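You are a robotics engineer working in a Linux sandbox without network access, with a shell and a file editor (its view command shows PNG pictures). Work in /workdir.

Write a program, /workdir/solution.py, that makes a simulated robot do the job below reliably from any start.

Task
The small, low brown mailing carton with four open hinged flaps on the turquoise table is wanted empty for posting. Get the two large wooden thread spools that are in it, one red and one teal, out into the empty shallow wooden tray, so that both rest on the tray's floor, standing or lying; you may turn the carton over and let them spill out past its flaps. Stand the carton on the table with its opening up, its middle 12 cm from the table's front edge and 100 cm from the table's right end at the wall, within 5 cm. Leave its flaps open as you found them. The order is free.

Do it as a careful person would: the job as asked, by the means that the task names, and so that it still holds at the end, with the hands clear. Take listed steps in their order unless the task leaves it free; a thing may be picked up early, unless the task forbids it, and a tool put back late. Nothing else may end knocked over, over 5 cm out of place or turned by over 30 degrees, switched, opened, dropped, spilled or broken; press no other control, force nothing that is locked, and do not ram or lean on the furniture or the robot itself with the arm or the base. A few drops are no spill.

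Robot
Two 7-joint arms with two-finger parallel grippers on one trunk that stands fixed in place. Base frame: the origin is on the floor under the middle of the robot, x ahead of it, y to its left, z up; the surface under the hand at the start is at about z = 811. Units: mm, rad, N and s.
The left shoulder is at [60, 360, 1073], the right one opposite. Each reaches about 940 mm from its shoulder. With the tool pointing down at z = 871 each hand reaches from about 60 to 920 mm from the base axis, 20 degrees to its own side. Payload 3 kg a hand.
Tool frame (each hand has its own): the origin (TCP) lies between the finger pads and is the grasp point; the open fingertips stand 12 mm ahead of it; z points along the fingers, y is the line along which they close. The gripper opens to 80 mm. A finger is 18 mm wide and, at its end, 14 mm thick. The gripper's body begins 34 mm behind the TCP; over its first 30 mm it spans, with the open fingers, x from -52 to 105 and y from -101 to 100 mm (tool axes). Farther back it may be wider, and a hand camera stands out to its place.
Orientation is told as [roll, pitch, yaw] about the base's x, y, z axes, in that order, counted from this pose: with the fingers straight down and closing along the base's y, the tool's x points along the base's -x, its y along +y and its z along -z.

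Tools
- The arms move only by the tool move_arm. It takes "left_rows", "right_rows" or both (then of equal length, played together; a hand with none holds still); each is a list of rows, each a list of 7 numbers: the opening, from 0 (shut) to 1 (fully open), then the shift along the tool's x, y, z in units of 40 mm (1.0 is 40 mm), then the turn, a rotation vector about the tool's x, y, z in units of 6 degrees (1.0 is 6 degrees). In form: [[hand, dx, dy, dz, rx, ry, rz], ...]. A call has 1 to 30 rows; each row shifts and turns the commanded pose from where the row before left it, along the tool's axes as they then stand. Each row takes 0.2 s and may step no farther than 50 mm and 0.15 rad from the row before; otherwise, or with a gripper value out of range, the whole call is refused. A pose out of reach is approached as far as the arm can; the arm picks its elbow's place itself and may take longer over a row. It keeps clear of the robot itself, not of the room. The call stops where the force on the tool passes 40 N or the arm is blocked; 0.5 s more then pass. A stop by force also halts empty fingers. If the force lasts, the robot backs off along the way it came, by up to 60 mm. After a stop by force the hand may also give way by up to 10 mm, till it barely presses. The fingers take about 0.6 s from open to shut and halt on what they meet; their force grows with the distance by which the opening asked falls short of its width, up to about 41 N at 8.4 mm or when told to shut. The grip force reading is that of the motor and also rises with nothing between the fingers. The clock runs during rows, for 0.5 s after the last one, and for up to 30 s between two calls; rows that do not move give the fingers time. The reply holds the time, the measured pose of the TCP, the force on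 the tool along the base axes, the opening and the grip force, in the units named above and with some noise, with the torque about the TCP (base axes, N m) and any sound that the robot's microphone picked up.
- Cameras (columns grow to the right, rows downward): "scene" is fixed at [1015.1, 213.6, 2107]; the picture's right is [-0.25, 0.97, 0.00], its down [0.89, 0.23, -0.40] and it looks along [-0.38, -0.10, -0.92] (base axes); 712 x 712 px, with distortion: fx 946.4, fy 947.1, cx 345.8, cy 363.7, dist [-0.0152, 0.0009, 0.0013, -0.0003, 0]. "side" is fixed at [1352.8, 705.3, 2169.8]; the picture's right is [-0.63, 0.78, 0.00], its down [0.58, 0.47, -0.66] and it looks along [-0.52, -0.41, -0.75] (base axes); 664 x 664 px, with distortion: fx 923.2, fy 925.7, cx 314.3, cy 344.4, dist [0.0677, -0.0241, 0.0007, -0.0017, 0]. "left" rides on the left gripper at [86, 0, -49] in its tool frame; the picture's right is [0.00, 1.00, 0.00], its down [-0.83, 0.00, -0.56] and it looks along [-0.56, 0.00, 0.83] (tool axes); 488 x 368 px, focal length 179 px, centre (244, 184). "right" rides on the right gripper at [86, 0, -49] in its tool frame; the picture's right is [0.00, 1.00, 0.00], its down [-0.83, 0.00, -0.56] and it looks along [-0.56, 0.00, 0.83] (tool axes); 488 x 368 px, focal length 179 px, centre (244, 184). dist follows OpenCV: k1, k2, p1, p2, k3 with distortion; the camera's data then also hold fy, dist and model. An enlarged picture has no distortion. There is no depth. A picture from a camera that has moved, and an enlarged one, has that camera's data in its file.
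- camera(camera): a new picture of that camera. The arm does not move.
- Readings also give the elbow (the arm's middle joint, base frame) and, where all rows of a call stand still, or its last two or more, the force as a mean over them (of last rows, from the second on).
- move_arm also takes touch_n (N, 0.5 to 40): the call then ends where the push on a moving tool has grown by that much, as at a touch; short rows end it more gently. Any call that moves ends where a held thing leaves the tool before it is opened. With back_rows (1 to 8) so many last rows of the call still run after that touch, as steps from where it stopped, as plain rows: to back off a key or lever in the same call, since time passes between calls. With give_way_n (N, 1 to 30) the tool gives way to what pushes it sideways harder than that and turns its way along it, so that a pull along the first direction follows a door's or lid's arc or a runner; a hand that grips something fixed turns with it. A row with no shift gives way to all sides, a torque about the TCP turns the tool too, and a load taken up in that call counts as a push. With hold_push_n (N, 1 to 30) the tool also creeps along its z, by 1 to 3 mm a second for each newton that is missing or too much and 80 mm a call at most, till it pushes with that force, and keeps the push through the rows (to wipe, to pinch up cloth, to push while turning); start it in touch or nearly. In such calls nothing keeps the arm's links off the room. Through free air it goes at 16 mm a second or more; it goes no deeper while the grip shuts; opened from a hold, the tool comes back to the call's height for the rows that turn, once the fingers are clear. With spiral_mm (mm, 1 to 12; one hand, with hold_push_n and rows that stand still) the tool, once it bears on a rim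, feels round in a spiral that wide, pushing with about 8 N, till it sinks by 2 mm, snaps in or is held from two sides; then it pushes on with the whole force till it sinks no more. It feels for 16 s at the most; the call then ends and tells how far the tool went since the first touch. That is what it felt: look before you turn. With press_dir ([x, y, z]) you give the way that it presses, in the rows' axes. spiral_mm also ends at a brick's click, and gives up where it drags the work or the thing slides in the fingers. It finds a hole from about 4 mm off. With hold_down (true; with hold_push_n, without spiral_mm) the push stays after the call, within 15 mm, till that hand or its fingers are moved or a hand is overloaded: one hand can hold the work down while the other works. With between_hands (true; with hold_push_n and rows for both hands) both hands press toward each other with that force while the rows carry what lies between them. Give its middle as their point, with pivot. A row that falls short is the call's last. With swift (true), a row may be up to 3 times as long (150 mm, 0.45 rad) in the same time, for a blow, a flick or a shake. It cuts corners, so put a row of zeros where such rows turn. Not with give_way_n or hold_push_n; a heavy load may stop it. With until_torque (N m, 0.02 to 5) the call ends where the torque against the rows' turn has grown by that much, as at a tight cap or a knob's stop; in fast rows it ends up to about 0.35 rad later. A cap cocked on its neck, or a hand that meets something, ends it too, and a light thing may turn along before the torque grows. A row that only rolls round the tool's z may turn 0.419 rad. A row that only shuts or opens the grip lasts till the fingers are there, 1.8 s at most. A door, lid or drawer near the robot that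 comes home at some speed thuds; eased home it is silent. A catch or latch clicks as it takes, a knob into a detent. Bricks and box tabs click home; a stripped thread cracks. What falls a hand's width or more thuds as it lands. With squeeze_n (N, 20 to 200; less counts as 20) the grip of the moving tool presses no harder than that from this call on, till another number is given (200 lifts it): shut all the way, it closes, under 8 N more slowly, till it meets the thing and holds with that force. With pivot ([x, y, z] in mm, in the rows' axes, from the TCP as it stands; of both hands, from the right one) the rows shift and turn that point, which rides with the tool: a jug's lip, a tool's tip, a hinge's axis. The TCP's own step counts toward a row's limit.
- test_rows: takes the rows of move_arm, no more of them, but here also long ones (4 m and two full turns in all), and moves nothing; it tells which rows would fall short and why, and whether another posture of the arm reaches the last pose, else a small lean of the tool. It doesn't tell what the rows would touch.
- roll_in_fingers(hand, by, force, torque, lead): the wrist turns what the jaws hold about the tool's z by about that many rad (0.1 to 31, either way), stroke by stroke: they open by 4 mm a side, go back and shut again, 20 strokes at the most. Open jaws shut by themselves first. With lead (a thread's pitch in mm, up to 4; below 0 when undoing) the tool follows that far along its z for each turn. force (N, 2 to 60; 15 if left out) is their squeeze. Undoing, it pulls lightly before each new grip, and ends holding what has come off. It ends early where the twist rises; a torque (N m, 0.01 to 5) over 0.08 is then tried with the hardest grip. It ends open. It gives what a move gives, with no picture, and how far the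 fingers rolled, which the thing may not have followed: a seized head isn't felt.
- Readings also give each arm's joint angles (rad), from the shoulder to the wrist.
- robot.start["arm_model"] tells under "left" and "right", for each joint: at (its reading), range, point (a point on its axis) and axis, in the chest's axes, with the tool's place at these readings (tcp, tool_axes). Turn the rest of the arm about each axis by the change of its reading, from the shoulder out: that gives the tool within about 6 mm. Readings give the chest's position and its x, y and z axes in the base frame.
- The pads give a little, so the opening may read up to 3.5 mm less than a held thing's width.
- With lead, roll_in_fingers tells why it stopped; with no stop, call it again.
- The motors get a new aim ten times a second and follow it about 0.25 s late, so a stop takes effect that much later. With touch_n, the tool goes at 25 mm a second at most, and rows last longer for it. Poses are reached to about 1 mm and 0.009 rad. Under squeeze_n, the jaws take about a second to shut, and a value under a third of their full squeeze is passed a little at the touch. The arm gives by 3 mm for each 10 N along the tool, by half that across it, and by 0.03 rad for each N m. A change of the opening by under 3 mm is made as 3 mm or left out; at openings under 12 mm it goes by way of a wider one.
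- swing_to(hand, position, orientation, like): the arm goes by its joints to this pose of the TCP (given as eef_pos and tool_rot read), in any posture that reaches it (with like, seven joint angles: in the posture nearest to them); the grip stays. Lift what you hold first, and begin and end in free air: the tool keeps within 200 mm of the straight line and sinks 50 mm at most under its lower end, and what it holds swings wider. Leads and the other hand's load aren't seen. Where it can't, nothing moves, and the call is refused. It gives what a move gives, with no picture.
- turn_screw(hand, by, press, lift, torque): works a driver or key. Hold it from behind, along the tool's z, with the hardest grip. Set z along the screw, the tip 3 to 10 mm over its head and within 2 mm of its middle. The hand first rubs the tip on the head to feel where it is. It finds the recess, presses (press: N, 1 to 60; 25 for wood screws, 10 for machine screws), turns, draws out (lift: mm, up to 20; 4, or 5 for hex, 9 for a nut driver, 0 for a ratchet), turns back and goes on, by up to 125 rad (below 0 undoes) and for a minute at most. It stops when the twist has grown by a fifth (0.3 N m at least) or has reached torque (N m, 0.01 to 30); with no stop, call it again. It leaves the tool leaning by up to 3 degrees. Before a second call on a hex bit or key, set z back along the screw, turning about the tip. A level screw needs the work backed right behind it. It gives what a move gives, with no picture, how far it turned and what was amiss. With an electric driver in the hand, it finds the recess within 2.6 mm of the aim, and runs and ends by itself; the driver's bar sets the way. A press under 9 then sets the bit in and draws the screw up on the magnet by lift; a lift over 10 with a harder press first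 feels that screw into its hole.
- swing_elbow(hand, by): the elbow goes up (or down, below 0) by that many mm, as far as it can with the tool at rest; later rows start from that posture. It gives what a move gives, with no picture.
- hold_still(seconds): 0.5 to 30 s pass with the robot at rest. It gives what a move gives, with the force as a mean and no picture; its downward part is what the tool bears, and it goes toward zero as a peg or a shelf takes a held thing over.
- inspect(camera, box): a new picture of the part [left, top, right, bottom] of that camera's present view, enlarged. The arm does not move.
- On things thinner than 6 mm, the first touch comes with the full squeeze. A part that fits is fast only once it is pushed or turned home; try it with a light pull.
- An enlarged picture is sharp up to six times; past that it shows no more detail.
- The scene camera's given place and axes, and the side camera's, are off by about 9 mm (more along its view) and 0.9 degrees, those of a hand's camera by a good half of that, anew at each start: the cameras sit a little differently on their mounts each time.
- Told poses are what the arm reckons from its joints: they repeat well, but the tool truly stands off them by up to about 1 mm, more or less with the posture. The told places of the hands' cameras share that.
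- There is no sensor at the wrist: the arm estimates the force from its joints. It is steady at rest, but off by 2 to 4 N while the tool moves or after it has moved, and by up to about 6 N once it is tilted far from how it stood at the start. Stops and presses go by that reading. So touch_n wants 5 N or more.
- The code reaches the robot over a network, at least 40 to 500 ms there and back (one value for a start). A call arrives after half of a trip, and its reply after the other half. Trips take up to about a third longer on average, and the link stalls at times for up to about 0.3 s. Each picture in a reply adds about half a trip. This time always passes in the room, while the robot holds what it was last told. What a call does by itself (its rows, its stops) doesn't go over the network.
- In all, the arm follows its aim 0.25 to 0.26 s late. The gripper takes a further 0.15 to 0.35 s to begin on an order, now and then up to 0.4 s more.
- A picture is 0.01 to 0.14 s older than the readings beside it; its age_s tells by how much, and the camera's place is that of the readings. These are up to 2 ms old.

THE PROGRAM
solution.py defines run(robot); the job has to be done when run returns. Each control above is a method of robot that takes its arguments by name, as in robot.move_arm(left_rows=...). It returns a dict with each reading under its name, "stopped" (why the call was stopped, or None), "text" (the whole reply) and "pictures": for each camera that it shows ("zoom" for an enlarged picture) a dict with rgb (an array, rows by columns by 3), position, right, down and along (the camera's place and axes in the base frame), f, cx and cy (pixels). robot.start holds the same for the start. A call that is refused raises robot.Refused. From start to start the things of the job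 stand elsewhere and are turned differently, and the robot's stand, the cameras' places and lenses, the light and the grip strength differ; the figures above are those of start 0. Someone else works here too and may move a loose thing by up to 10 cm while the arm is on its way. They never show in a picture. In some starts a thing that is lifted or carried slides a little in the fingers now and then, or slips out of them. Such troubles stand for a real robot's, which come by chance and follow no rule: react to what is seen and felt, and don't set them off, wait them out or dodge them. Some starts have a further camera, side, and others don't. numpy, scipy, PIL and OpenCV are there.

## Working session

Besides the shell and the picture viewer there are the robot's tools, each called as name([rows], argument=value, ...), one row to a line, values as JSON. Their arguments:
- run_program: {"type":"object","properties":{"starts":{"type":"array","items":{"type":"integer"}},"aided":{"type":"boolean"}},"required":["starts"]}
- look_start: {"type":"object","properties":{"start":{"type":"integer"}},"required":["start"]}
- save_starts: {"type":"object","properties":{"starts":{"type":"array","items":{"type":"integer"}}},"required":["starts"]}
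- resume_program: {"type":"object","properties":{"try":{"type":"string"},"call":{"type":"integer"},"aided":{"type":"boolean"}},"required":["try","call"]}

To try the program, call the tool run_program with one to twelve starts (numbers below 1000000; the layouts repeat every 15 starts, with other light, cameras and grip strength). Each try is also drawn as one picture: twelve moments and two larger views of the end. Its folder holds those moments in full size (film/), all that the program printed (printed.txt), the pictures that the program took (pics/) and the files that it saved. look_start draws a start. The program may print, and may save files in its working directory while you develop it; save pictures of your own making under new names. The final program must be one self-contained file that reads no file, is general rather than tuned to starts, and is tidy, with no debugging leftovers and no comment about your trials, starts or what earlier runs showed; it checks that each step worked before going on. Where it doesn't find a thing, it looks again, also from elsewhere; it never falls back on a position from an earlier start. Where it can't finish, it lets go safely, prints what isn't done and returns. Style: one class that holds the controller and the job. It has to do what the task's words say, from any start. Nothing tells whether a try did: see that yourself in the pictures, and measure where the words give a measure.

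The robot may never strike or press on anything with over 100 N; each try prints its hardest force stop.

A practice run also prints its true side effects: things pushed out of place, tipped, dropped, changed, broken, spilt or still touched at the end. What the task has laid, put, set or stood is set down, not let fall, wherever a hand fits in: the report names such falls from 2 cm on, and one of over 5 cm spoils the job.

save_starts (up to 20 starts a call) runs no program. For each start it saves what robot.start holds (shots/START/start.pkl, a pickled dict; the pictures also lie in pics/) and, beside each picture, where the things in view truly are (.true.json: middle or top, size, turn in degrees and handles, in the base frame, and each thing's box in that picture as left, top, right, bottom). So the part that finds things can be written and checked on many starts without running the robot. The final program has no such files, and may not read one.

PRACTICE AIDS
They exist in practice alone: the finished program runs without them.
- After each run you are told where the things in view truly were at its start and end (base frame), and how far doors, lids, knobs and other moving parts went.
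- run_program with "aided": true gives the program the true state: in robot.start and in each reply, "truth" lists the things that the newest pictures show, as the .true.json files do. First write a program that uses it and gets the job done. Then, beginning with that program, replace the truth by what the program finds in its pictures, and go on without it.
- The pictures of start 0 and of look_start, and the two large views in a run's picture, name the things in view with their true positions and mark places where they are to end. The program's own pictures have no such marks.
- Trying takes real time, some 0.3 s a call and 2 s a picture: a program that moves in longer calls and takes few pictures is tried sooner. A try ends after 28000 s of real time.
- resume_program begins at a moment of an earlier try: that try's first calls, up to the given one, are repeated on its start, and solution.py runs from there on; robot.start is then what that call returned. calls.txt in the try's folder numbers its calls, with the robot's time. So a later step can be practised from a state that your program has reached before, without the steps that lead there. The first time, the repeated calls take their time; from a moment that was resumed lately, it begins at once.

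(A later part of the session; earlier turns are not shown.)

run_program(starts=[156,157,158,159,160,161], aided=false)

```text
start 156: the program ran to its end; ended at 266 s after 122 calls; force stops 0; side effects: none; picture: runs/031_start156/film.png
truly, at the start (base frame, mm): large wooden thread spool middle [638.0, 110.0, 843.0], turned -90.0 degrees; wool tray top [615.0, -220.0, 816.0], turned -90.0 degrees; large wooden thread spool middle [582.0, 110.0, 843.0], turned -90.0 degrees; mailing carton middle [610.0, 110.0, 859.0], turned -90.0 degrees; turquoise table top top [840.0, -50.0, 811.0], turned -90.0 degrees; mailing carton left flap middle [610.0, 244.0, 943.0], turned to 110.0 degrees (shut 0.0, open 170.0); mailing carton front flap middle [484.0, 110.0, 919.0], turned to 165.2 degrees (shut 0.0, open 170.0); mailing carton right flap middle [610.0, -25.0, 943.0], turned to 110.0 degrees (shut 0.0, open 170.0); mailing carton back flap middle [710.0, 110.0, 948.0], turned to 110.0 degrees (shut 0.0, open 170.0); cream sewing machine pattern dial middle [779.0, 192.0, 991.0], turned to 0.0 degrees (shut 0.0, open 90.0); white carton front flap middle [825.0, -296.0, 1042.0], turned to 62.0 degrees (shut 0.0, open 170.0); small plastic thread spool middle [840.0, 275.0, 1072.0], turned -11.0 degrees; wool tray middle [615.0, -220.0, 836.0], turned -90.0 degrees; cream sewing machine stitch length dial middle [779.0, 192.0, 916.0], turned to 90.0 degrees (shut 0.0, open 180.0); cream sewing machine start button middle [795.0, 432.0, 1011.0], slid to -0.0 (shut 0.0, open 4.0); cream sewing machine handwheel middle [840.0, 130.0, 991.0], turned to 0.0 degrees (shut 0.0, open 360.0)
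truly, at the end (base frame, mm): large wooden thread spool middle [618.0, -228.0, 844.0], turned -91.0 degrees; wool tray top [615.0, -220.0, 816.0], turned -90.0 degrees; large wooden thread spool middle [566.0, -298.0, 844.0], turned -102.0 degrees; mailing carton middle [609.0, 258.0, 859.0], turned -90.0 degrees; turquoise table top top [840.0, -50.0, 811.0], turned -90.0 degrees; white carton front flap middle [825.0, -296.0, 1042.0], turned to 62.0 degrees (shut 0.0, open 170.0); wool tray middle [615.0, -220.0, 836.0], turned -90.0 degrees; white carton left flap middle [915.0, -207.0, 984.0], turned to -0.0 degrees (shut 0.0, open 170.0); quilt block middle [798.0, -82.0, 813.0], turned -86.0 degrees; mailing carton right flap middle [609.0, 123.0, 943.0], turned to 110.5 degrees (shut 0.0, open 170.0); notions card middle [867.0, -296.0, 818.0], turned -90.0 degrees; white carton middle [917.0, -294.0, 899.0], turned -89.0 degrees; notions card middle [870.0, -378.0, 818.0], turned -90.0 degrees; ovenware carton front flap middle [709.0, 676.0, 1079.0], turned to -0.0 degrees (shut 0.0, open 170.0); rolled tape measure middle [775.0, -495.0, 820.0], turned -90.0 degrees; white carton right flap middle [920.0, -480.0, 1028.0], turned to 132.0 degrees (shut 0.0, open 170.0)
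truly, parts that move: mailing carton left flap turns from 0 (shut) to 170 (open) degrees: 110 at the start, 110 to 110 on the way, 110 at the end; mailing carton front flap turns from 0 (shut) to 170 (open) degrees: 165.2 at the start, 165.2 to 165.4 on the way, 165.4 at the end; mailing carton right flap turns from 0 (shut) to 170 (open) degrees: 110 at the start, 110 to 111 on the way, 110.5 at the end; mailing carton back flap turns from 0 (shut) to 170 (open) degrees: 110 at the start, 110 to 110 on the way, 110 at the end; cream sewing machine pattern dial turns from 0 (shut) to 90 (open) degrees: 0 at the start, 0 to 0 on the way, 0 at the end; white carton front flap turns from 0 (shut) to 170 (open) degrees: 62 at the start, 62 to 62 on the way, 62 at the end; cream sewing machine stitch length dial turns from 0 (shut) to 180 (open) degrees: 90 at the start, 90 to 90 on the way, 90 at the end; cream sewing machine start button slides from 0 (shut) to 4 (open) mm: -0 at the start, -0 to -0 on the way, -0 at the end
Done.

start 157: the program ran to its end; ended at 190 s after 85 calls; force stops 0; side effects: none; picture: runs/031_start157/film.png
truly, at the start (base frame, mm): large wooden thread spool middle [688.0, 110.0, 843.0], turned -90.0 degrees; wool tray top [665.0, -220.0, 816.0], turned -90.0 degrees; large wooden thread spool middle [632.0, 110.0, 843.0], turned -90.0 degrees; mailing carton middle [660.0, 110.0, 859.0], turned -90.0 degrees; turquoise table top top [890.0, -50.0, 811.0], turned -90.0 degrees; mailing carton front flap middle [534.0, 110.0, 919.0], turned to 165.2 degrees (shut 0.0, open 170.0); mailing carton left flap middle [660.0, 244.0, 943.0], turned to 110.0 degrees (shut 0.0, open 170.0); mailing carton right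 flap middle [660.0, -25.0, 943.0], turned to 110.0 degrees (shut 0.0, open 170.0); white carton front flap middle [875.0, -296.0, 1042.0], turned to 62.0 degrees (shut 0.0, open 170.0); mailing carton back flap middle [760.0, 110.0, 948.0], turned to 110.0 degrees (shut 0.0, open 170.0); wool tray middle [665.0, -220.0, 836.0], turned -90.0 degrees; cream sewing machine pattern dial middle [829.0, 192.0, 991.0], turned to 0.0 degrees (shut 0.0, open 90.0); white carton left flap middle [965.0, -207.0, 984.0], turned to -0.0 degrees (shut 0.0, open 170.0); cream sewing machine stitch length dial middle [829.0, 192.0, 916.0], turned to 90.0 degrees (shut 0.0, open 180.0); small plastic thread spool middle [890.0, 275.0, 1072.0], turned -11.0 degrees; cream sewing machine start button middle [845.0, 432.0, 1011.0], slid to -0.0 (shut 0.0, open 4.0)
truly, at the end (base frame, mm): large wooden thread spool middle [650.0, -302.0, 844.0], turned -125.0 degrees; wool tray top [665.0, -220.0, 816.0], turned -90.0 degrees; large wooden thread spool middle [665.0, -220.0, 844.0], turned -92.0 degrees; mailing carton middle [660.0, 256.0, 859.0], turned -90.0 degrees; turquoise table top top [890.0, -50.0, 811.0], turned -90.0 degrees; white carton front flap middle [875.0, -296.0, 1042.0], turned to 62.0 degrees (shut 0.0, open 170.0); wool tray middle [665.0, -220.0, 836.0], turned -90.0 degrees; white carton left flap middle [965.0, -207.0, 984.0], turned to -0.0 degrees (shut 0.0, open 170.0); quilt block middle [848.0, -82.0, 813.0], turned -86.0 degrees; mailing carton right flap middle [660.0, 121.0, 943.0], turned to 110.4 degrees (shut 0.0, open 170.0); notions card middle [917.0, -296.0, 818.0], turned -90.0 degrees; white carton middle [967.0, -294.0, 899.0], turned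 -89.0 degrees; notions card middle [920.0, -378.0, 818.0], turned -90.0 degrees; rolled tape measure middle [825.0, -495.0, 820.0], turned -90.0 degrees; white carton right flap middle [970.0, -480.0, 1028.0], turned to 132.0 degrees (shut 0.0, open 170.0); quilt block middle [850.0, 40.0, 813.0], turned -90.0 degrees
truly, parts that move: mailing carton front flap turns from 0 (shut) to 170 (open) degrees: 165.2 at the start, 165.2 to 165.3 on the way, 165.3 at the end; mailing carton left flap turns from 0 (shut) to 170 (open) degrees: 110 at the start, 110 to 110 on the way, 110 at the end; mailing carton right flap turns from 0 (shut) to 170 (open) degrees: 110 at the start, 110 to 110.6 on the way, 110.4 at the end; white carton front flap turns from 0 (shut) to 170 (open) degrees: 62 at the start, 62 to 62 on the way, 62 at the end; mailing carton back flap turns from 0 (shut) to 170 (open) degrees: 110 at the start, 110 to 110 on the way, 110 at the end; cream sewing machine pattern dial turns from 0 (shut) to 90 (open) degrees: 0 at the start, 0 to 0 on the way, 0 at the end; white carton left flap turns from 0 (shut) to 170 (open) degrees: -0 at the start, -0 to -0 on the way, -0 at the end; cream sewing machine stitch length dial turns from 0 (shut) to 180 (open) degrees: 90 at the start, 90 to 90 on the way, 90 at the end
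Done.

start 158: the program ran to its end; ended at 195 s after 85 calls; force stops 0; side effects: none; picture: runs/031_start158/film.png
truly, at the start (base frame, mm): large wooden thread spool middle [688.0, 60.0, 843.0], turned -90.0 degrees; wool tray top [665.0, -270.0, 816.0], turned -90.0 degrees; large wooden thread spool middle [632.0, 60.0, 843.0], turned -90.0 degrees; mailing carton middle [660.0, 60.0, 859.0], turned -90.0 degrees; turquoise table top top [890.0, -100.0, 811.0], turned -90.0 degrees; mailing carton right flap middle [660.0, -75.0, 943.0], turned to 110.0 degrees (shut 0.0, open 170.0); mailing carton left flap middle [660.0, 194.0, 943.0], turned to 110.0 degrees (shut 0.0, open 170.0); mailing carton front flap middle [534.0, 60.0, 919.0], turned to 165.2 degrees (shut 0.0, open 170.0); white carton front flap middle [875.0, -346.0, 1042.0], turned to 62.0 degrees (shut 0.0, open 170.0); wool tray middle [665.0, -270.0, 836.0], turned -90.0 degrees; mailing carton back flap middle [760.0, 60.0, 948.0], turned to 110.0 degrees (shut 0.0, open 170.0); cream sewing machine pattern dial middle [829.0, 142.0, 991.0], turned to 0.0 degrees (shut 0.0, open 90.0); white carton left flap middle [965.0, -257.0, 984.0], turned to -0.0 degrees (shut 0.0, open 170.0); quilt block middle [848.0, -132.0, 813.0], turned -86.0 degrees; cream sewing machine stitch length dial middle [829.0, 142.0, 916.0], turned to 90.0 degrees (shut 0.0, open 180.0); small plastic thread spool middle [890.0, 225.0, 1072.0], turned -11.0 degrees
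truly, at the end (base frame, mm): large wooden thread spool middle [648.0, -353.0, 844.0], turned -125.0 degrees; wool tray top [665.0, -270.0, 816.0], turned -90.0 degrees; large wooden thread spool middle [665.0, -270.0, 844.0], turned -91.0 degrees; mailing carton middle [657.0, 206.0, 859.0], turned -90.0 degrees; turquoise table top top [890.0, -100.0, 811.0], turned -90.0 degrees; white carton front flap middle [875.0, -346.0, 1042.0], turned to 62.0 degrees (shut 0.0, open 170.0); wool tray middle [665.0, -270.0, 836.0], turned -90.0 degrees; white carton left flap middle [965.0, -257.0, 984.0], turned to -0.0 degrees (shut 0.0, open 170.0); mailing carton right flap middle [658.0, 71.0, 943.0], turned to 110.1 degrees (shut 0.0, open 170.0); quilt block middle [848.0, -132.0, 813.0], turned -86.0 degrees; notions card middle [917.0, -346.0, 818.0], turned -90.0 degrees; white carton middle [967.0, -344.0, 899.0], turned -89.0 degrees; rolled tape measure middle [825.0, -545.0, 820.0], turned -90.0 degrees; quilt block middle [850.0, -10.0, 813.0], turned -90.0 degrees; wound bobbin middle [940.0, -100.0, 817.0], turned -90.0 degrees; cream sewing machine handwheel middle [890.0, 80.0, 991.0], turned to 0.0 degrees (shut 0.0, open 360.0)
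truly, parts that move: mailing carton right flap turns from 0 (shut) to 170 (open) degrees: 110 at the start, 110 to 110.4 on the way, 110.1 at the end; mailing carton left flap turns from 0 (shut) to 170 (open) degrees: 110 at the start, 110 to 110 on the way, 110 at the end; mailing carton front flap turns from 0 (shut) to 170 (open) degrees: 165.2 at the start, 165.2 to 165.3 on the way, 165.3 at the end; white carton front flap turns from 0 (shut) to 170 (open) degrees: 62 at the start, 62 to 62 on the way, 62 at the end; mailing carton back flap turns from 0 (shut) to 170 (open) degrees: 110 at the start, 110 to 110 on the way, 110 at the end; cream sewing machine pattern dial turns from 0 (shut) to 90 (open) degrees: 0 at the start, 0 to 0 on the way, 0 at the end; white carton left flap turns from 0 (shut) to 170 (open) degrees: -0 at the start, -0 to -0 on the way, -0 at the end; cream sewing machine stitch length dial turns from 0 (shut) to 180 (open) degrees: 90 at the start, 90 to 90 on the way, 90 at the end
Done.

start 159: the program ran to its end; ended at 198 s after 85 calls; force stops 0; side effects: none; picture: runs/031_start159/film.png
truly, at the start (base frame, mm): large wooden thread spool middle [638.0, 110.0, 843.0], turned -90.0 degrees; wool tray top [615.0, -220.0, 816.0], turned -90.0 degrees; large wooden thread spool middle [582.0, 110.0, 843.0], turned -90.0 degrees; mailing carton middle [610.0, 110.0, 859.0], turned -90.0 degrees; turquoise table top top [840.0, -50.0, 811.0], turned -90.0 degrees; mailing carton left flap middle [610.0, 244.0, 943.0], turned to 110.0 degrees (shut 0.0, open 170.0); cream sewing machine start button middle [795.0, 432.0, 1011.0], slid to -0.0 (shut 0.0, open 4.0); small plastic thread spool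 middle [840.0, 275.0, 1072.0], turned -11.0 degrees; mailing carton right flap middle [610.0, -25.0, 943.0], turned to 110.0 degrees (shut 0.0, open 170.0); cream sewing machine foot lifter middle [798.0, 465.0, 986.0], turned to 0.0 degrees (shut 0.0, open 55.0); cream sewing machine pattern dial middle [779.0, 192.0, 991.0], turned to 0.0 degrees (shut 0.0, open 90.0); white carton front flap middle [825.0, -296.0, 1042.0], turned to 62.0 degrees (shut 0.0, open 170.0); wool tray middle [615.0, -220.0, 836.0], turned -90.0 degrees; ovenware carton front flap middle [709.0, 676.0, 1079.0], turned to -0.0 degrees (shut 0.0, open 170.0); quilting magazine middle [758.0, 653.0, 1083.0], turned -20.0 degrees; cream sewing machine needle bar middle [835.0, 415.0, 928.0], slid to 0.0 (shut 0.0, open 17.0)
truly, at the end (base frame, mm): large wooden thread spool middle [597.0, -301.0, 844.0], turned -124.0 degrees; wool tray top [615.0, -220.0, 816.0], turned -90.0 degrees; large wooden thread spool middle [616.0, -219.0, 844.0], turned -89.0 degrees; mailing carton middle [608.0, 256.0, 859.0], turned -90.0 degrees; turquoise table top top [840.0, -50.0, 811.0], turned -90.0 degrees; white carton front flap middle [825.0, -296.0, 1042.0], turned to 62.0 degrees (shut 0.0, open 170.0); wool tray middle [615.0, -220.0, 836.0], turned -90.0 degrees; white carton left flap middle [915.0, -207.0, 984.0], turned to -0.0 degrees (shut 0.0, open 170.0); quilt block middle [798.0, -82.0, 813.0], turned -86.0 degrees; mailing carton right flap middle [609.0, 121.0, 943.0], turned to 110.5 degrees (shut 0.0, open 170.0); notions card middle [867.0, -296.0, 818.0], turned -90.0 degrees; white carton middle [917.0, -294.0, 899.0], turned -89.0 degrees; ovenware carton front flap middle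 [709.0, 676.0, 1079.0], turned to -0.0 degrees (shut 0.0, open 170.0); rolled tape measure middle [775.0, -495.0, 820.0], turned -90.0 degrees; white carton right flap middle [920.0, -480.0, 1028.0], turned to 132.0 degrees (shut 0.0, open 170.0); mailing carton left flap middle [608.0, 391.0, 943.0], turned to 110.0 degrees (shut 0.0, open 170.0)
truly, parts that move: mailing carton left flap turns from 0 (shut) to 170 (open) degrees: 110 at the start, 110 to 110 on the way, 110 at the end; cream sewing machine start button slides from 0 (shut) to 4 (open) mm: -0 at the start, -0 to -0 on the way, -0 at the end; mailing carton right flap turns from 0 (shut) to 170 (open) degrees: 110 at the start, 110 to 110.5 on the way, 110.5 at the end; cream sewing machine foot lifter turns from 0 (shut) to 55 (open) degrees: 0 at the start, 0 to 0 on the way, 0 at the end; cream sewing machine pattern dial turns from 0 (shut) to 90 (open) degrees: 0 at the start, 0 to 0 on the way, 0 at the end; white carton front flap turns from 0 (shut) to 170 (open) degrees: 62 at the start, 62 to 62 on the way, 62 at the end; ovenware carton front flap turns from 0 (shut) to 170 (open) degrees: -0 at the start, -0 to -0 on the way, -0 at the end; cream sewing machine needle bar slides from 0 (shut) to 17 (open) mm: 0 at the start, 0 to 0 on the way, 0 at the end
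Done.

start 160: the program ran to its end; ended at 439 s after 198 calls; force stops 0; side effects: none; picture: runs/031_start160/film.png
truly, at the start (base frame, mm): large wooden thread spool middle [688.0, 110.0, 843.0], turned -90.0 degrees; wool tray top [665.0, -220.0, 816.0], turned -90.0 degrees; large wooden thread spool middle [632.0, 110.0, 843.0], turned -90.0 degrees; mailing carton middle [660.0, 110.0, 859.0], turned -90.0 degrees; turquoise table top top [890.0, -50.0, 811.0], turned -90.0 degrees; mailing carton right flap middle [660.0, -25.0, 943.0], turned to 110.0 degrees (shut 0.0, open 170.0); wool tray middle [665.0, -220.0, 836.0], turned -90.0 degrees; mailing carton left flap middle [660.0, 244.0, 943.0], turned to 110.0 degrees (shut 0.0, open 170.0); white carton front flap middle [875.0, -296.0, 1042.0], turned to 62.0 degrees (shut 0.0, open 170.0); mailing carton front flap middle [534.0, 110.0, 919.0], turned to 165.2 degrees (shut 0.0, open 170.0); white carton left flap middle [965.0, -207.0, 984.0], turned to -0.0 degrees (shut 0.0, open 170.0); cream sewing machine start button middle [845.0, 432.0, 1011.0], slid to -0.0 (shut 0.0, open 4.0); mailing carton back flap middle [760.0, 110.0, 948.0], turned to 110.0 degrees (shut 0.0, open 170.0); cream sewing machine pattern dial middle [829.0, 192.0, 991.0], turned to 0.0 degrees (shut 0.0, open 90.0); small plastic thread spool middle [890.0, 275.0, 1072.0], turned -11.0 degrees; quilt block middle [848.0, -82.0, 813.0], turned -86.0 degrees
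truly, at the end (base frame, mm): large wooden thread spool middle [668.0, -218.0, 844.0], turned -116.0 degrees; wool tray top [665.0, -220.0, 816.0], turned -90.0 degrees; large wooden thread spool middle [656.0, -309.0, 834.0], turned -42.0 degrees; mailing carton middle [656.0, 249.0, 859.0], turned -90.0 degrees; turquoise table top top [890.0, -50.0, 811.0], turned -90.0 degrees; white carton front flap middle [875.0, -296.0, 1042.0], turned to 62.0 degrees (shut 0.0, open 170.0); wool tray middle [665.0, -220.0, 836.0], turned -90.0 degrees; white carton left flap middle [965.0, -207.0, 984.0], turned to -0.0 degrees (shut 0.0, open 170.0); mailing carton right flap middle [657.0, 114.0, 942.0], turned to 111.9 degrees (shut 0.0, open 170.0); quilt block middle [848.0, -82.0, 813.0], turned -86.0 degrees; notions card middle [917.0, -296.0, 818.0], turned -90.0 degrees; white carton middle [967.0, -294.0, 899.0], turned -89.0 degrees; notions card middle [920.0, -378.0, 818.0], turned -90.0 degrees; rolled tape measure middle [825.0, -495.0, 820.0], turned -90.0 degrees; white carton right flap middle [970.0, -480.0, 1028.0], turned to 132.0 degrees (shut 0.0, open 170.0); quilt block middle [850.0, 40.0, 813.0], turned -90.0 degrees
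truly, parts that move: mailing carton right flap turns from 0 (shut) to 170 (open) degrees: 110 at the start, 110 to 112.5 on the way, 111.9 at the end; mailing carton left flap turns from 0 (shut) to 170 (open) degrees: 110 at the start, 110 to 110.1 on the way, 110.1 at the end; white carton front flap turns from 0 (shut) to 170 (open) degrees: 62 at the start, 62 to 62 on the way, 62 at the end; mailing carton front flap turns from 0 (shut) to 170 (open) degrees: 165.2 at the start, 165.2 to 165.5 on the way, 165.5 at the end; white carton left flap turns from 0 (shut) to 170 (open) degrees: -0 at the start, -0 to -0 on the way, -0 at the end; cream sewing machine start button slides from 0 (shut) to 4 (open) mm: -0 at the start, -0 to -0 on the way, -0 at the end; mailing carton back flap turns from 0 (shut) to 170 (open) degrees: 110 at the start, 110 to 110.1 on the way, 110.1 at the end; cream sewing machine pattern dial turns from 0 (shut) to 90 (open) degrees: 0 at the start, 0 to 0 on the way, 0 at the end
Done.

start 161: the program ran to its end; ended at 192 s after 85 calls; force stops 0; side effects: none; picture: runs/031_start161/film.png
truly, at the start (base frame, mm): large wooden thread spool middle [688.0, 60.0, 843.0], turned -90.0 degrees; wool tray top [665.0, -270.0, 816.0], turned -90.0 degrees; large wooden thread spool middle [632.0, 60.0, 843.0], turned -90.0 degrees; mailing carton middle [660.0, 60.0, 859.0], turned -90.0 degrees; turquoise table top top [890.0, -100.0, 811.0], turned -90.0 degrees; mailing carton left flap middle [660.0, 194.0, 943.0], turned to 110.0 degrees (shut 0.0, open 170.0); cream sewing machine start button middle [845.0, 382.0, 1011.0], slid to -0.0 (shut 0.0, open 4.0); small plastic thread spool middle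 [890.0, 225.0, 1072.0], turned -11.0 degrees; cream sewing machine pattern dial middle [829.0, 142.0, 991.0], turned to 0.0 degrees (shut 0.0, open 90.0); cream sewing machine foot lifter middle [848.0, 415.0, 986.0], turned to 0.0 degrees (shut 0.0, open 55.0); mailing carton right flap middle [660.0, -74.0, 943.0], turned to 110.0 degrees (shut 0.0, open 170.0); mailing carton back flap middle [760.0, 60.0, 948.0], turned to 110.0 degrees (shut 0.0, open 170.0); cream sewing machine stitch length dial middle [829.0, 142.0, 916.0], turned to 90.0 degrees (shut 0.0, open 180.0); mailing carton front flap middle [534.0, 60.0, 919.0], turned to 165.2 degrees (shut 0.0, open 170.0); cream sewing machine needle bar middle [885.0, 365.0, 928.0], slid to 0.0 (shut 0.0, open 17.0); cream sewing machine bobbin cover middle [822.0, 365.0, 862.0], slid to 0.0 (shut 0.0, open 40.0)
truly, at the end (base frame, mm): large wooden thread spool middle [647.0, -353.0, 844.0], turned -127.0 degrees; wool tray top [665.0, -270.0, 816.0], turned -90.0 degrees; large wooden thread spool middle [665.0, -270.0, 844.0], turned -91.0 degrees; mailing carton middle [657.0, 205.0, 859.0], turned -90.0 degrees; turquoise table top top [890.0, -100.0, 811.0], turned -90.0 degrees; white carton front flap middle [875.0, -346.0, 1042.0], turned to 62.0 degrees (shut 0.0, open 170.0); wool tray middle [665.0, -270.0, 836.0], turned -90.0 degrees; white carton left flap middle [965.0, -257.0, 984.0], turned to -0.0 degrees (shut 0.0, open 170.0); mailing carton right flap middle [657.0, 70.0, 943.0], turned to 110.6 degrees (shut 0.0, open 170.0); quilt block middle [848.0, -132.0, 813.0], turned -86.0 degrees; notions card middle [917.0, -346.0, 818.0], turned -90.0 degrees; white carton middle [967.0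, -344.0, 899.0], turned -89.0 degrees; notions card middle [920.0, -428.0, 818.0], turned -90.0 degrees; rolled tape measure middle [825.0, -545.0, 820.0], turned -90.0 degrees; white carton right flap middle [970.0, -530.0, 1028.0], turned to 132.0 degrees (shut 0.0, open 170.0); quilt block middle [850.0, -10.0, 813.0], turned -90.0 degrees
truly, parts that move: mailing carton left flap turns from 0 (shut) to 170 (open) degrees: 110 at the start, 110 to 110 on the way, 110 at the end; cream sewing machine start button slides from 0 (shut) to 4 (open) mm: -0 at the start, -0 to -0 on the way, -0 at the end; cream sewing machine pattern dial turns from 0 (shut) to 90 (open) degrees: 0 at the start, 0 to 0 on the way, 0 at the end; cream sewing machine foot lifter turns from 0 (shut) to 55 (open) degrees: 0 at the start, 0 to 0 on the way, 0 at the end; mailing carton right flap turns from 0 (shut) to 170 (open) degrees: 110 at the start, 110 to 110.7 on the way, 110.6 at the end; mailing carton back flap turns from 0 (shut) to 170 (open) degrees: 110 at the start, 110 to 110 on the way, 110 at the end; cream sewing machine stitch length dial turns from 0 (shut) to 180 (open) degrees: 90 at the start, 90 to 90 on the way, 90 at the end; mailing carton front flap turns from 0 (shut) to 170 (open) degrees: 165.2 at the start, 165.2 to 165.3 on the way, 165.3 at the end
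Done.
```

View /workdir/runs/030_start151/film.png

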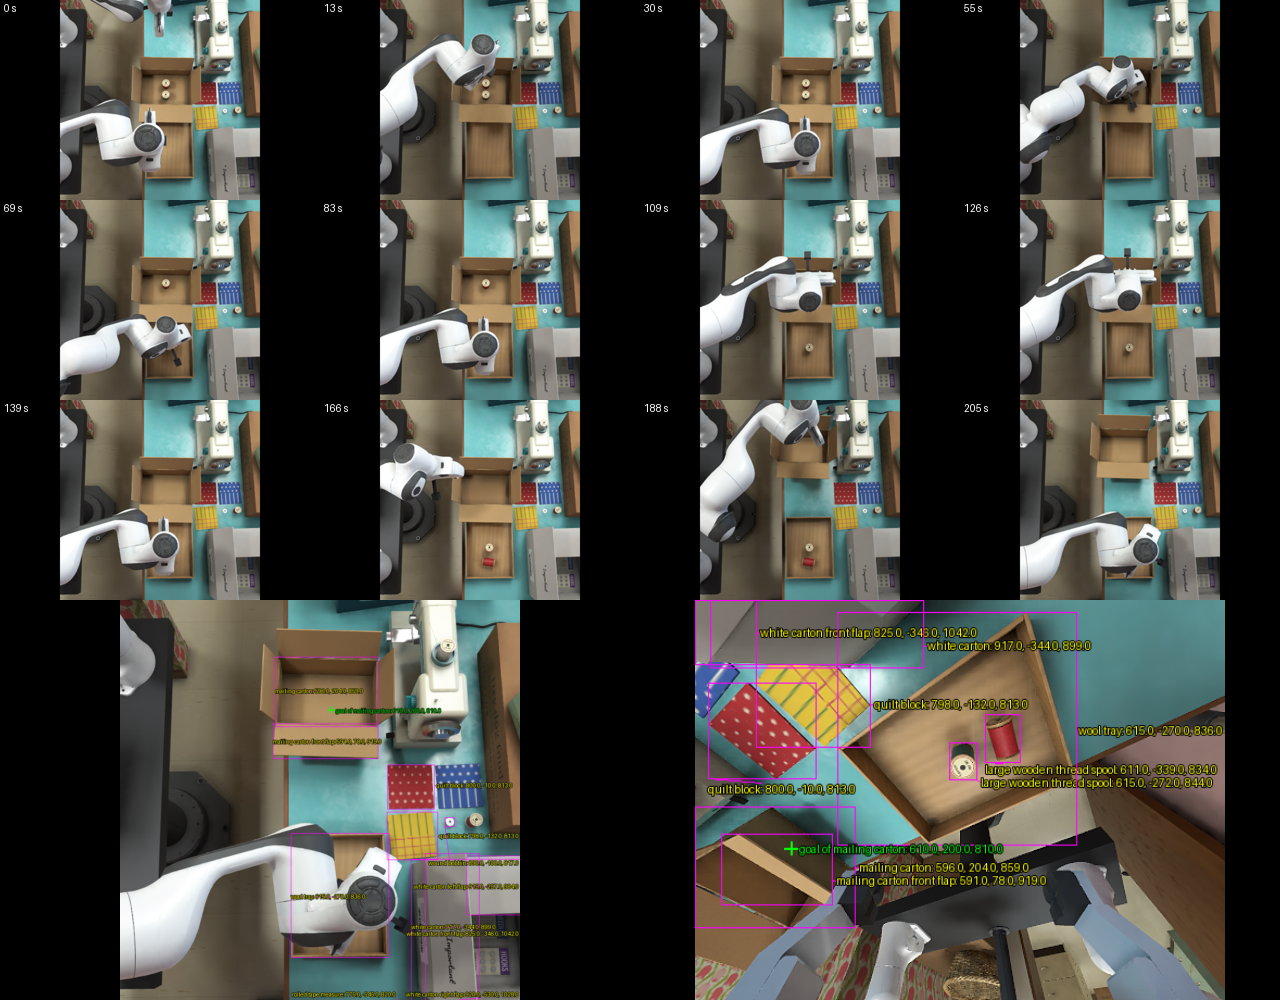

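```bash
cd /workdir; ls runs/030_start151; cat runs/030_start151/calls.txt | cut -c1-220 | sed -n 1,90p; ls runs/030_start151/pics | head -50
```

```text
calls.txt
film
film.png
pics
printed.txt
solution.py
1 2.5 s move_arm
2 4.2 s swing_to
3 4.4 s camera
4 6.9 s swing_to
5 7.2 s camera
6 12.7 s swing_to
7 12.9 s camera
8 17.0 s swing_to
9 17.2 s camera
10 21.1 s swing_to
11 21.3 s camera
12 24.0 s swing_to
13 24.3 s camera
14 29.8 s swing_to
15 30.1 s camera
16 41.9 s swing_to
17 43.2 s move_arm
18 50.0 s move_arm
19 50.3 s camera
20 53.0 s move_arm
21 55.2 s move_arm
22 58.1 s move_arm
23 62.0 s swing_to
24 63.3 s move_arm
25 64.9 s move_arm
26 65.2 s camera
27 68.9 s move_arm
28 71.2 s move_arm
29 72.9 s move_arm
30 75.7 s move_arm
31 77.9 s swing_to
32 78.2 s camera
33 82.9 s swing_to
34 83.2 s camera
35 85.7 s swing_to
36 86.0 s camera
37 90.0 s swing_to
38 90.4 s camera
39 94.3 s swing_to
40 94.5 s camera
41 109.2 s swing_to
42 110.4 s move_arm
43 117.2 s move_arm
44 117.4 s camera
45 120.2 s move_arm
46 122.2 s move_arm
47 125.6 s move_arm
48 130.9 s swing_to
49 132.3 s move_arm
50 133.9 s move_arm
51 136.0 s move_arm
52 137.6 s move_arm
53 139.3 s swing_to
54 139.5 s camera
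55 144.2 s swing_to
56 144.5 s camera
57 146.3 s swing_to
58 146.7 s camera
59 150.6 s swing_to
60 150.8 s camera
61 154.9 s swing_to
62 155.2 s camera
63 166.4 s swing_to
64 167.8 s move_arm
65 168.8 s move_arm
66 169.1 s camera
67 172.8 s move_arm
68 174.9 s move_arm
69 178.6 s move_arm
70 180.0 s move_arm
71 182.2 s move_arm
72 183.7 s move_arm
73 188.0 s swing_to
74 188.3 s camera
75 192.2 s swing_to
76 192.4 s camera
77 196.4 s swing_to
78 196.7 s camera
79 200.0 s swing_to
80 200.2 s camera
81 204.9 s swing_to
82 205.2 s camera
000_left.json
000_left.png
000_right.json
000_right.png
000_scene.json
000_scene.png
000_side.json
000_side.png
003_right.json
003_right.png
006_right.json
006_right.png
009_right.json
009_right.png
011_right.json
011_right.png
014_right.json
014_right.png
016_right.json
016_right.png
019_right.json
019_right.png
025_right.json
025_right.png
034_right.json
034_right.png
042_right.json
042_right.png
045_right.json
045_right.png
047_right.json
047_right.png
050_right.json
050_right.png
052_right.json
052_right.png
058_right.json
058_right.png
071_right.json
071_right.png
073_right.json
073_right.png
075_right.json
075_right.png
078_right.json
078_right.png
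081_right.json
081_right.png
086_right.json
086_right.png
```

```bash
cd /workdir; for d in runs/030_* runs/031_*; do echo "== $d $(wc -l < $d/calls.txt)"; cat $d/printed.txt | tail -2; done; cat dev/rep.py
```

```text
== runs/030_start150 85
Done.
== runs/030_start151 82
Done.
== runs/030_start152 121
Done.
== runs/030_start153 85
Done.
== runs/030_start154 86
Done.
== runs/030_start155 123
Done.
== runs/031_start156 122
Done.
== runs/031_start157 85
Done.
== runs/031_start158 85
Done.
== runs/031_start159 85
Done.
== runs/031_start160 198
Done.
== runs/031_start161 85
Done.
import sys, glob, re
for d in sys.argv[1:]:
  for f in sorted(glob.glob('/workdir/runs/%s*/log.txt' % d)):
    L = open(f).read().splitlines()
    acts = []
    for l in L:
        if l.startswith('ACT'): acts.append(l.split()[1] + '(%s)' % l.split()[-1])
        elif 'MOVED' in l: acts.append('MOVED')
        elif 'left the tool' in l: acts.append('SLIP')
        elif 'SHORT' in l: acts.append('SHORT')
        elif 'THUD' in l: acts.append('THUD')
        elif 'stopped' in l and 'as much as was asked' not in l: acts.append('STOP')
    sup = [float(l.split()[1]) for l in L if l.startswith('  support') and l.split()[3] != '1']
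    one = [float(l.split()[1]) for l in L if l.startswith('  support') and l.split()[3] == '1']
    errs = [max(map(abs, map(float, re.search(r'err \[(.*?)\]', l).group(1).split()))) for l in L if l.startswith('  spool') and 'err' in l]
    looks = [l for l in L if l.startswith('LOOK')]
    fl = [re.search(r'carton \[(.*?)\]', l).group(1).split()[3:] for l in (looks[0], looks[-1])] if looks else ''
    print(f.split('/')[-2], ' '.join(acts), '| sup', min(sup, default=0), min(one, default=0), 'sperr', max(errs, default=0), '/'.join(' '.join('%.0f' % float(x) for x in f) for f in fl), '|', L[-1][:150])
```

```bash
cd /workdir; for d in runs/030_* runs/031_*; do echo -n "${d##*start} "; awk '{c=$4; printf "%s", (c=="move_arm"?"m":c=="swing_to"?"s":c=="camera"?"c":"?")}' $d/calls.txt | sed -E 's/(sc){7}/[SURVEY]/; s/(sc){5}/[LOOK]/g'; echo; done
```

```text
150 m[SURVEY]smmcmmmsmmcmmmm[LOOK]smmcmmmsmmcmmmm[LOOK]smmcmmmmmm[LOOK]
151 m[SURVEY]smmcmmmsmmcmmmm[LOOK]smmcmmmsmmmm[LOOK]smmcmmmmmm[LOOK]
152 m[SURVEY]smmcm[LOOK]smmcmmmsmmcmmmm[LOOK]smmcmmmmmm[LOOK]smmcmmmsmmcmmmmm[LOOK]smmcmmmmmm[LOOK]
153 m[SURVEY]smmcmmmsmmcmmmm[LOOK]smmcmmmsmmcmmmm[LOOK]smmcmmmmmm[LOOK]
154 m[SURVEY]smmcmmmsmmcmmmm[LOOK]smmcmmmsmmcmmmmm[LOOK]smmcmmmmmm[LOOK]
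155 m[SURVEY]smmcmmmsmmcmmmm[LOOK]smmcmmmmm[LOOK]smmcmmmmm[LOOK]smmcmmmsmmcmmmm[LOOK]smmcmmmmmm[LOOK]
156 m[SURVEY]smmcm[LOOK]smmcmmmsmm[LOOK]smmcmmmsmmcmmmmm[LOOK]smmcmmmsmmcmmmmm[LOOK]smmcmmmmmm[LOOK]
157 m[SURVEY]smmcmmmsmmcmmmm[LOOK]smmcmmmsmmcmmmm[LOOK]smmcmmmmmm[LOOK]
158 m[SURVEY]smmcmmmsmmcmmmm[LOOK]smmcmmmsmmcmmmm[LOOK]smmcmmmmmm[LOOK]
159 m[SURVEY]smmcmmmsmmcmmmm[LOOK]smmcmmmsmmcmmmm[LOOK]smmcmmmmmm[LOOK]
160 m[SURVEY]smmcmmmmm[LOOK]smmcmmmmm[LOOK]smmcmmmmm[LOOK]smmcmmmsmmcmmmm[LOOK]smmcmmmmmm[LOOK]smmcmmmm[LOOK]smmcmmmmm[LOOK]smmcmmmsmmcmmm[LOOK]smmcmmmmmm[LOOK]
161 m[SURVEY]smmcmmmsmmcmmmm[LOOK]smmcmmmsmmcmmmm[LOOK]smmcmmmmmm[LOOK]
```

View /workdir/runs/031_start160/film.png

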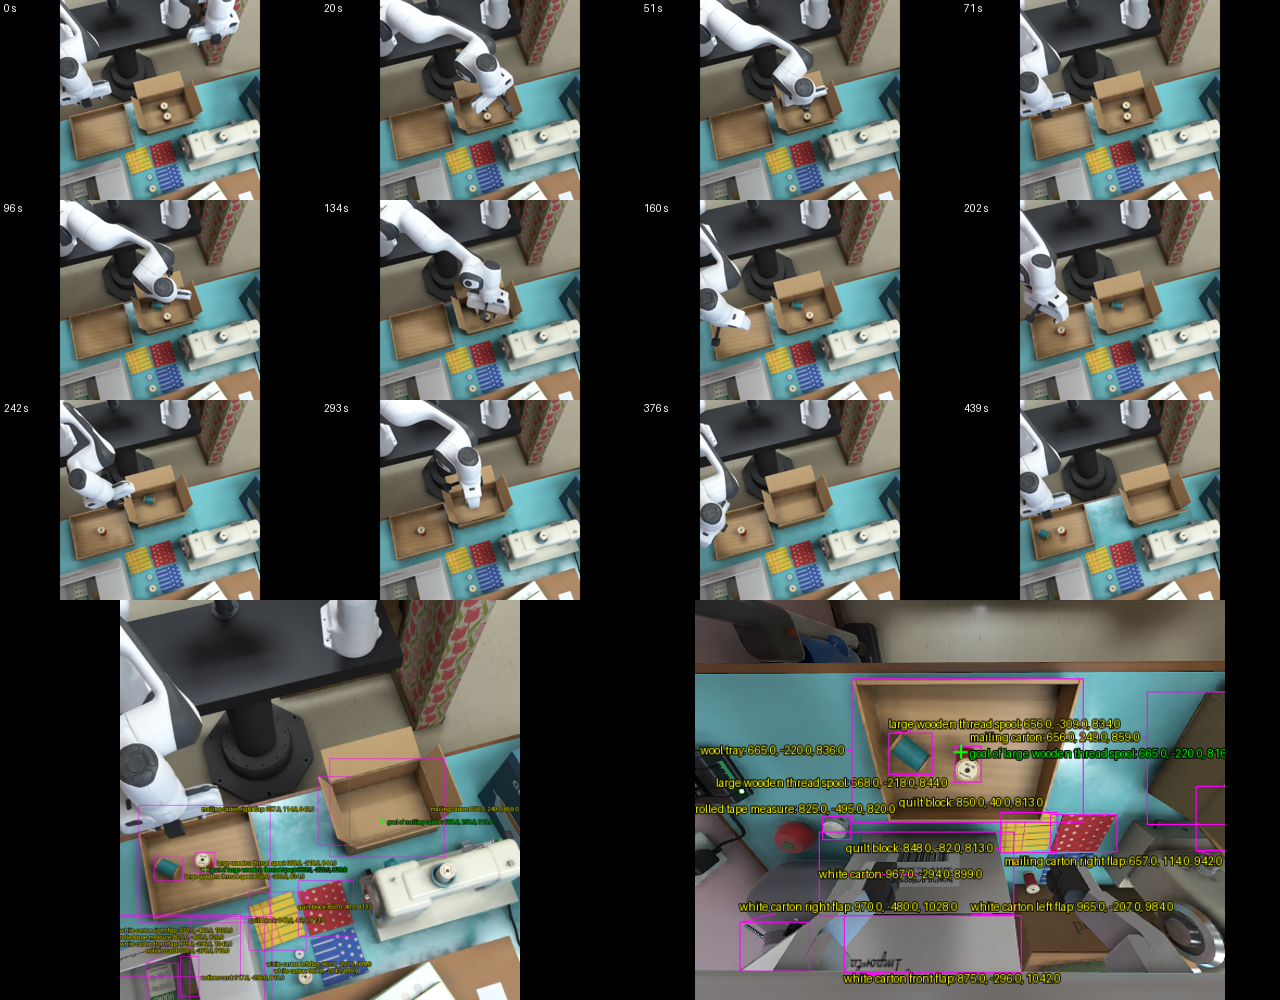

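```bash
cd /workdir; cp solution.py final_v5.py; cat src/x_t1.py; sed -n 1,80p src/x_log.py; dev/mk.sh x_log x_t1; wc -l solution.py
```

```text
def run(robot):
    j = Logged(robot)
    try:
        j.run()
    finally:
        j.finish()
import pickle, time
np.set_printoptions(precision=1, suppress=True, linewidth=200)
_log = open('log.txt', 'w')
def note(*a): print(*a, file=_log, flush=True)
def named(truth, name): return [t for t in truth or [] if t['name'] == name]
_choose = choose
def choose(plans, least_gap):
    plan = _choose(plans, least_gap)
    kind = 'none' if not plans else 'flap' if hasattr(plans[0], 'poses') else 'rake' if hasattr(plans[0], 'stroke') else 'set' if hasattr(plans[0], 'centre') else 'grasp'
    note('  plan', kind, least_gap, np.array([p.gap for p in plans[:4]]), *(('->', [p is plan for p in plans].index(True), plan.position, tool_angles(plan.axes), round(plan.opening), 'cost %.1f' % plan.cost, getattr(plan, 'stroke', '')) if plan else ('NO',)))
    return plan


class Logged(Job):
    seen = None
    shots = []
    flaps = {}

    def arrived(self, reading, position, hand='right'):
        ok = super().arrived(reading, position, hand)
        p, R = self.pose(hand)
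        r = self.reading
        q = np.degrees(r['right_joint angles']); e = np.array(r['right_elbow']) - SHOULDER
        note('    go', hand[0], p, tool_angles(R).round(), 'err', p - position, 'w', r[hand + '_width'], 'F', r[hand + '_contact_force'], 't', r['clock'],
             'dq %.0f' % np.abs(q - arm_posture(*self.pose()).joints)[4:].max(), 'q3 %.0f ey %.0f' % (q[2], e[1]),
             (r['stopped'] or '')[:90], 'THUD' if 'thud' in r['text'] else '', 'SHORT' if not ok and not r['stopped'] else '')
        s = self.state(r)
        if s != self.seen and r.get('truth'): note('        truth', s); self.seen = s
        return ok

    def state(self, r):
        T = r.get('truth')
        out = [t['centre'] + [t['yaw'], t['tilt']] for t in named(T, 'large wooden thread spool')]
        out += ['C'] + [t['centre'] + [t['yaw'], t['tilt']] for t in named(T, 'mailing carton')]
        out += [round(t['now']) for n in ('front', 'right', 'back', 'left') for t in named(T, 'mailing carton %s flap' % n)]
        return str(out + ['T'] + [t['top'][:2] for t in named(T, 'wool tray') if 'top' in t]).replace('.0', '')

    def picture(self):
        cam = self.robot.camera
        class R:
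            def __getattr__(s, n): return getattr(real, n)
            def camera(s, **k):
                r = cam(**k); self.shots.append(dict(shot=r['pictures']['right'], truth=r.get('truth'), scene=self.scene.copy(), t=self.reading['clock'])); return r
        real, self.robot = self.robot, R()
        v = super().picture()
        self.robot = real
        self.shots[-1]['hand'] = v.hand
        return v

    def support(self, views, solids):
        s = super().support(views, solids); note('  support %.2f' % s, 'tray' if len(solids) == 5 else 'carton', len(views), 'shot', len(self.shots) - 1); return s

    def locate_spools(self, views):
        n = len(self.shots) - len(views)
        super().locate_spools(views)
        T = sum([s['truth'] or [] for s in self.shots[n:]], [])
        for s in self.shots[n:]: s['look'] = (n, self.scene.copy())
        c = named(T, 'mailing carton')
        note('LOOK', n, len(self.shots) - n, 'tray', self.tray, 'carton', self.carton, 'err', np.r_[self.carton[:2] - c[-1]['centre'][:2]] if c else '')
        for s in self.spools:
            t = min(named(T, 'large wooden thread spool'), key=lambda t: np.linalg.norm(s.centre - t['centre']), default=None)
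            note('  spool', 'RT'[s.colour], 'tray' if self.in_tray(s) else in_frame(self.carton, s.centre), np.round(s.axis @ spin(self.carton[2]), 2).tolist(),
                 'c %.1f s %.2f' % (s.by_colour, s.sharpness), *(('err', s.centre - t['centre'], 'tilt', t['tilt']) if t else ()))

    def spool_still_there(self, spool):
        global refine_spool
        real = refine_spool
        def spy(*a):
            s = real(*a); note('  last look shift', s.centre - spool.centre, 'c %.1f s %.2f outline %.1f' % (s.by_colour, s.sharpness, s.outline), 'shot', len(self.shots) - 1); return s
        refine_spool = spy
        ok = super().spool_still_there(spool)
        refine_spool = real
        if not ok: note('  MOVED')
        return ok

    def approach(self, plan, short_by):
        note('ACT', 'flap' if hasattr(plan, 'poses') else 'rake' if hasattr(plan, 'stroke') else 'set' if hasattr(plan, 'centre') else 'grasp', plan.position, tool_angles(plan.axes), 'gap %.1f' % plan.gap)
        return super().approach(plan, short_by)

    def finish(self):
1424 solution.py
```

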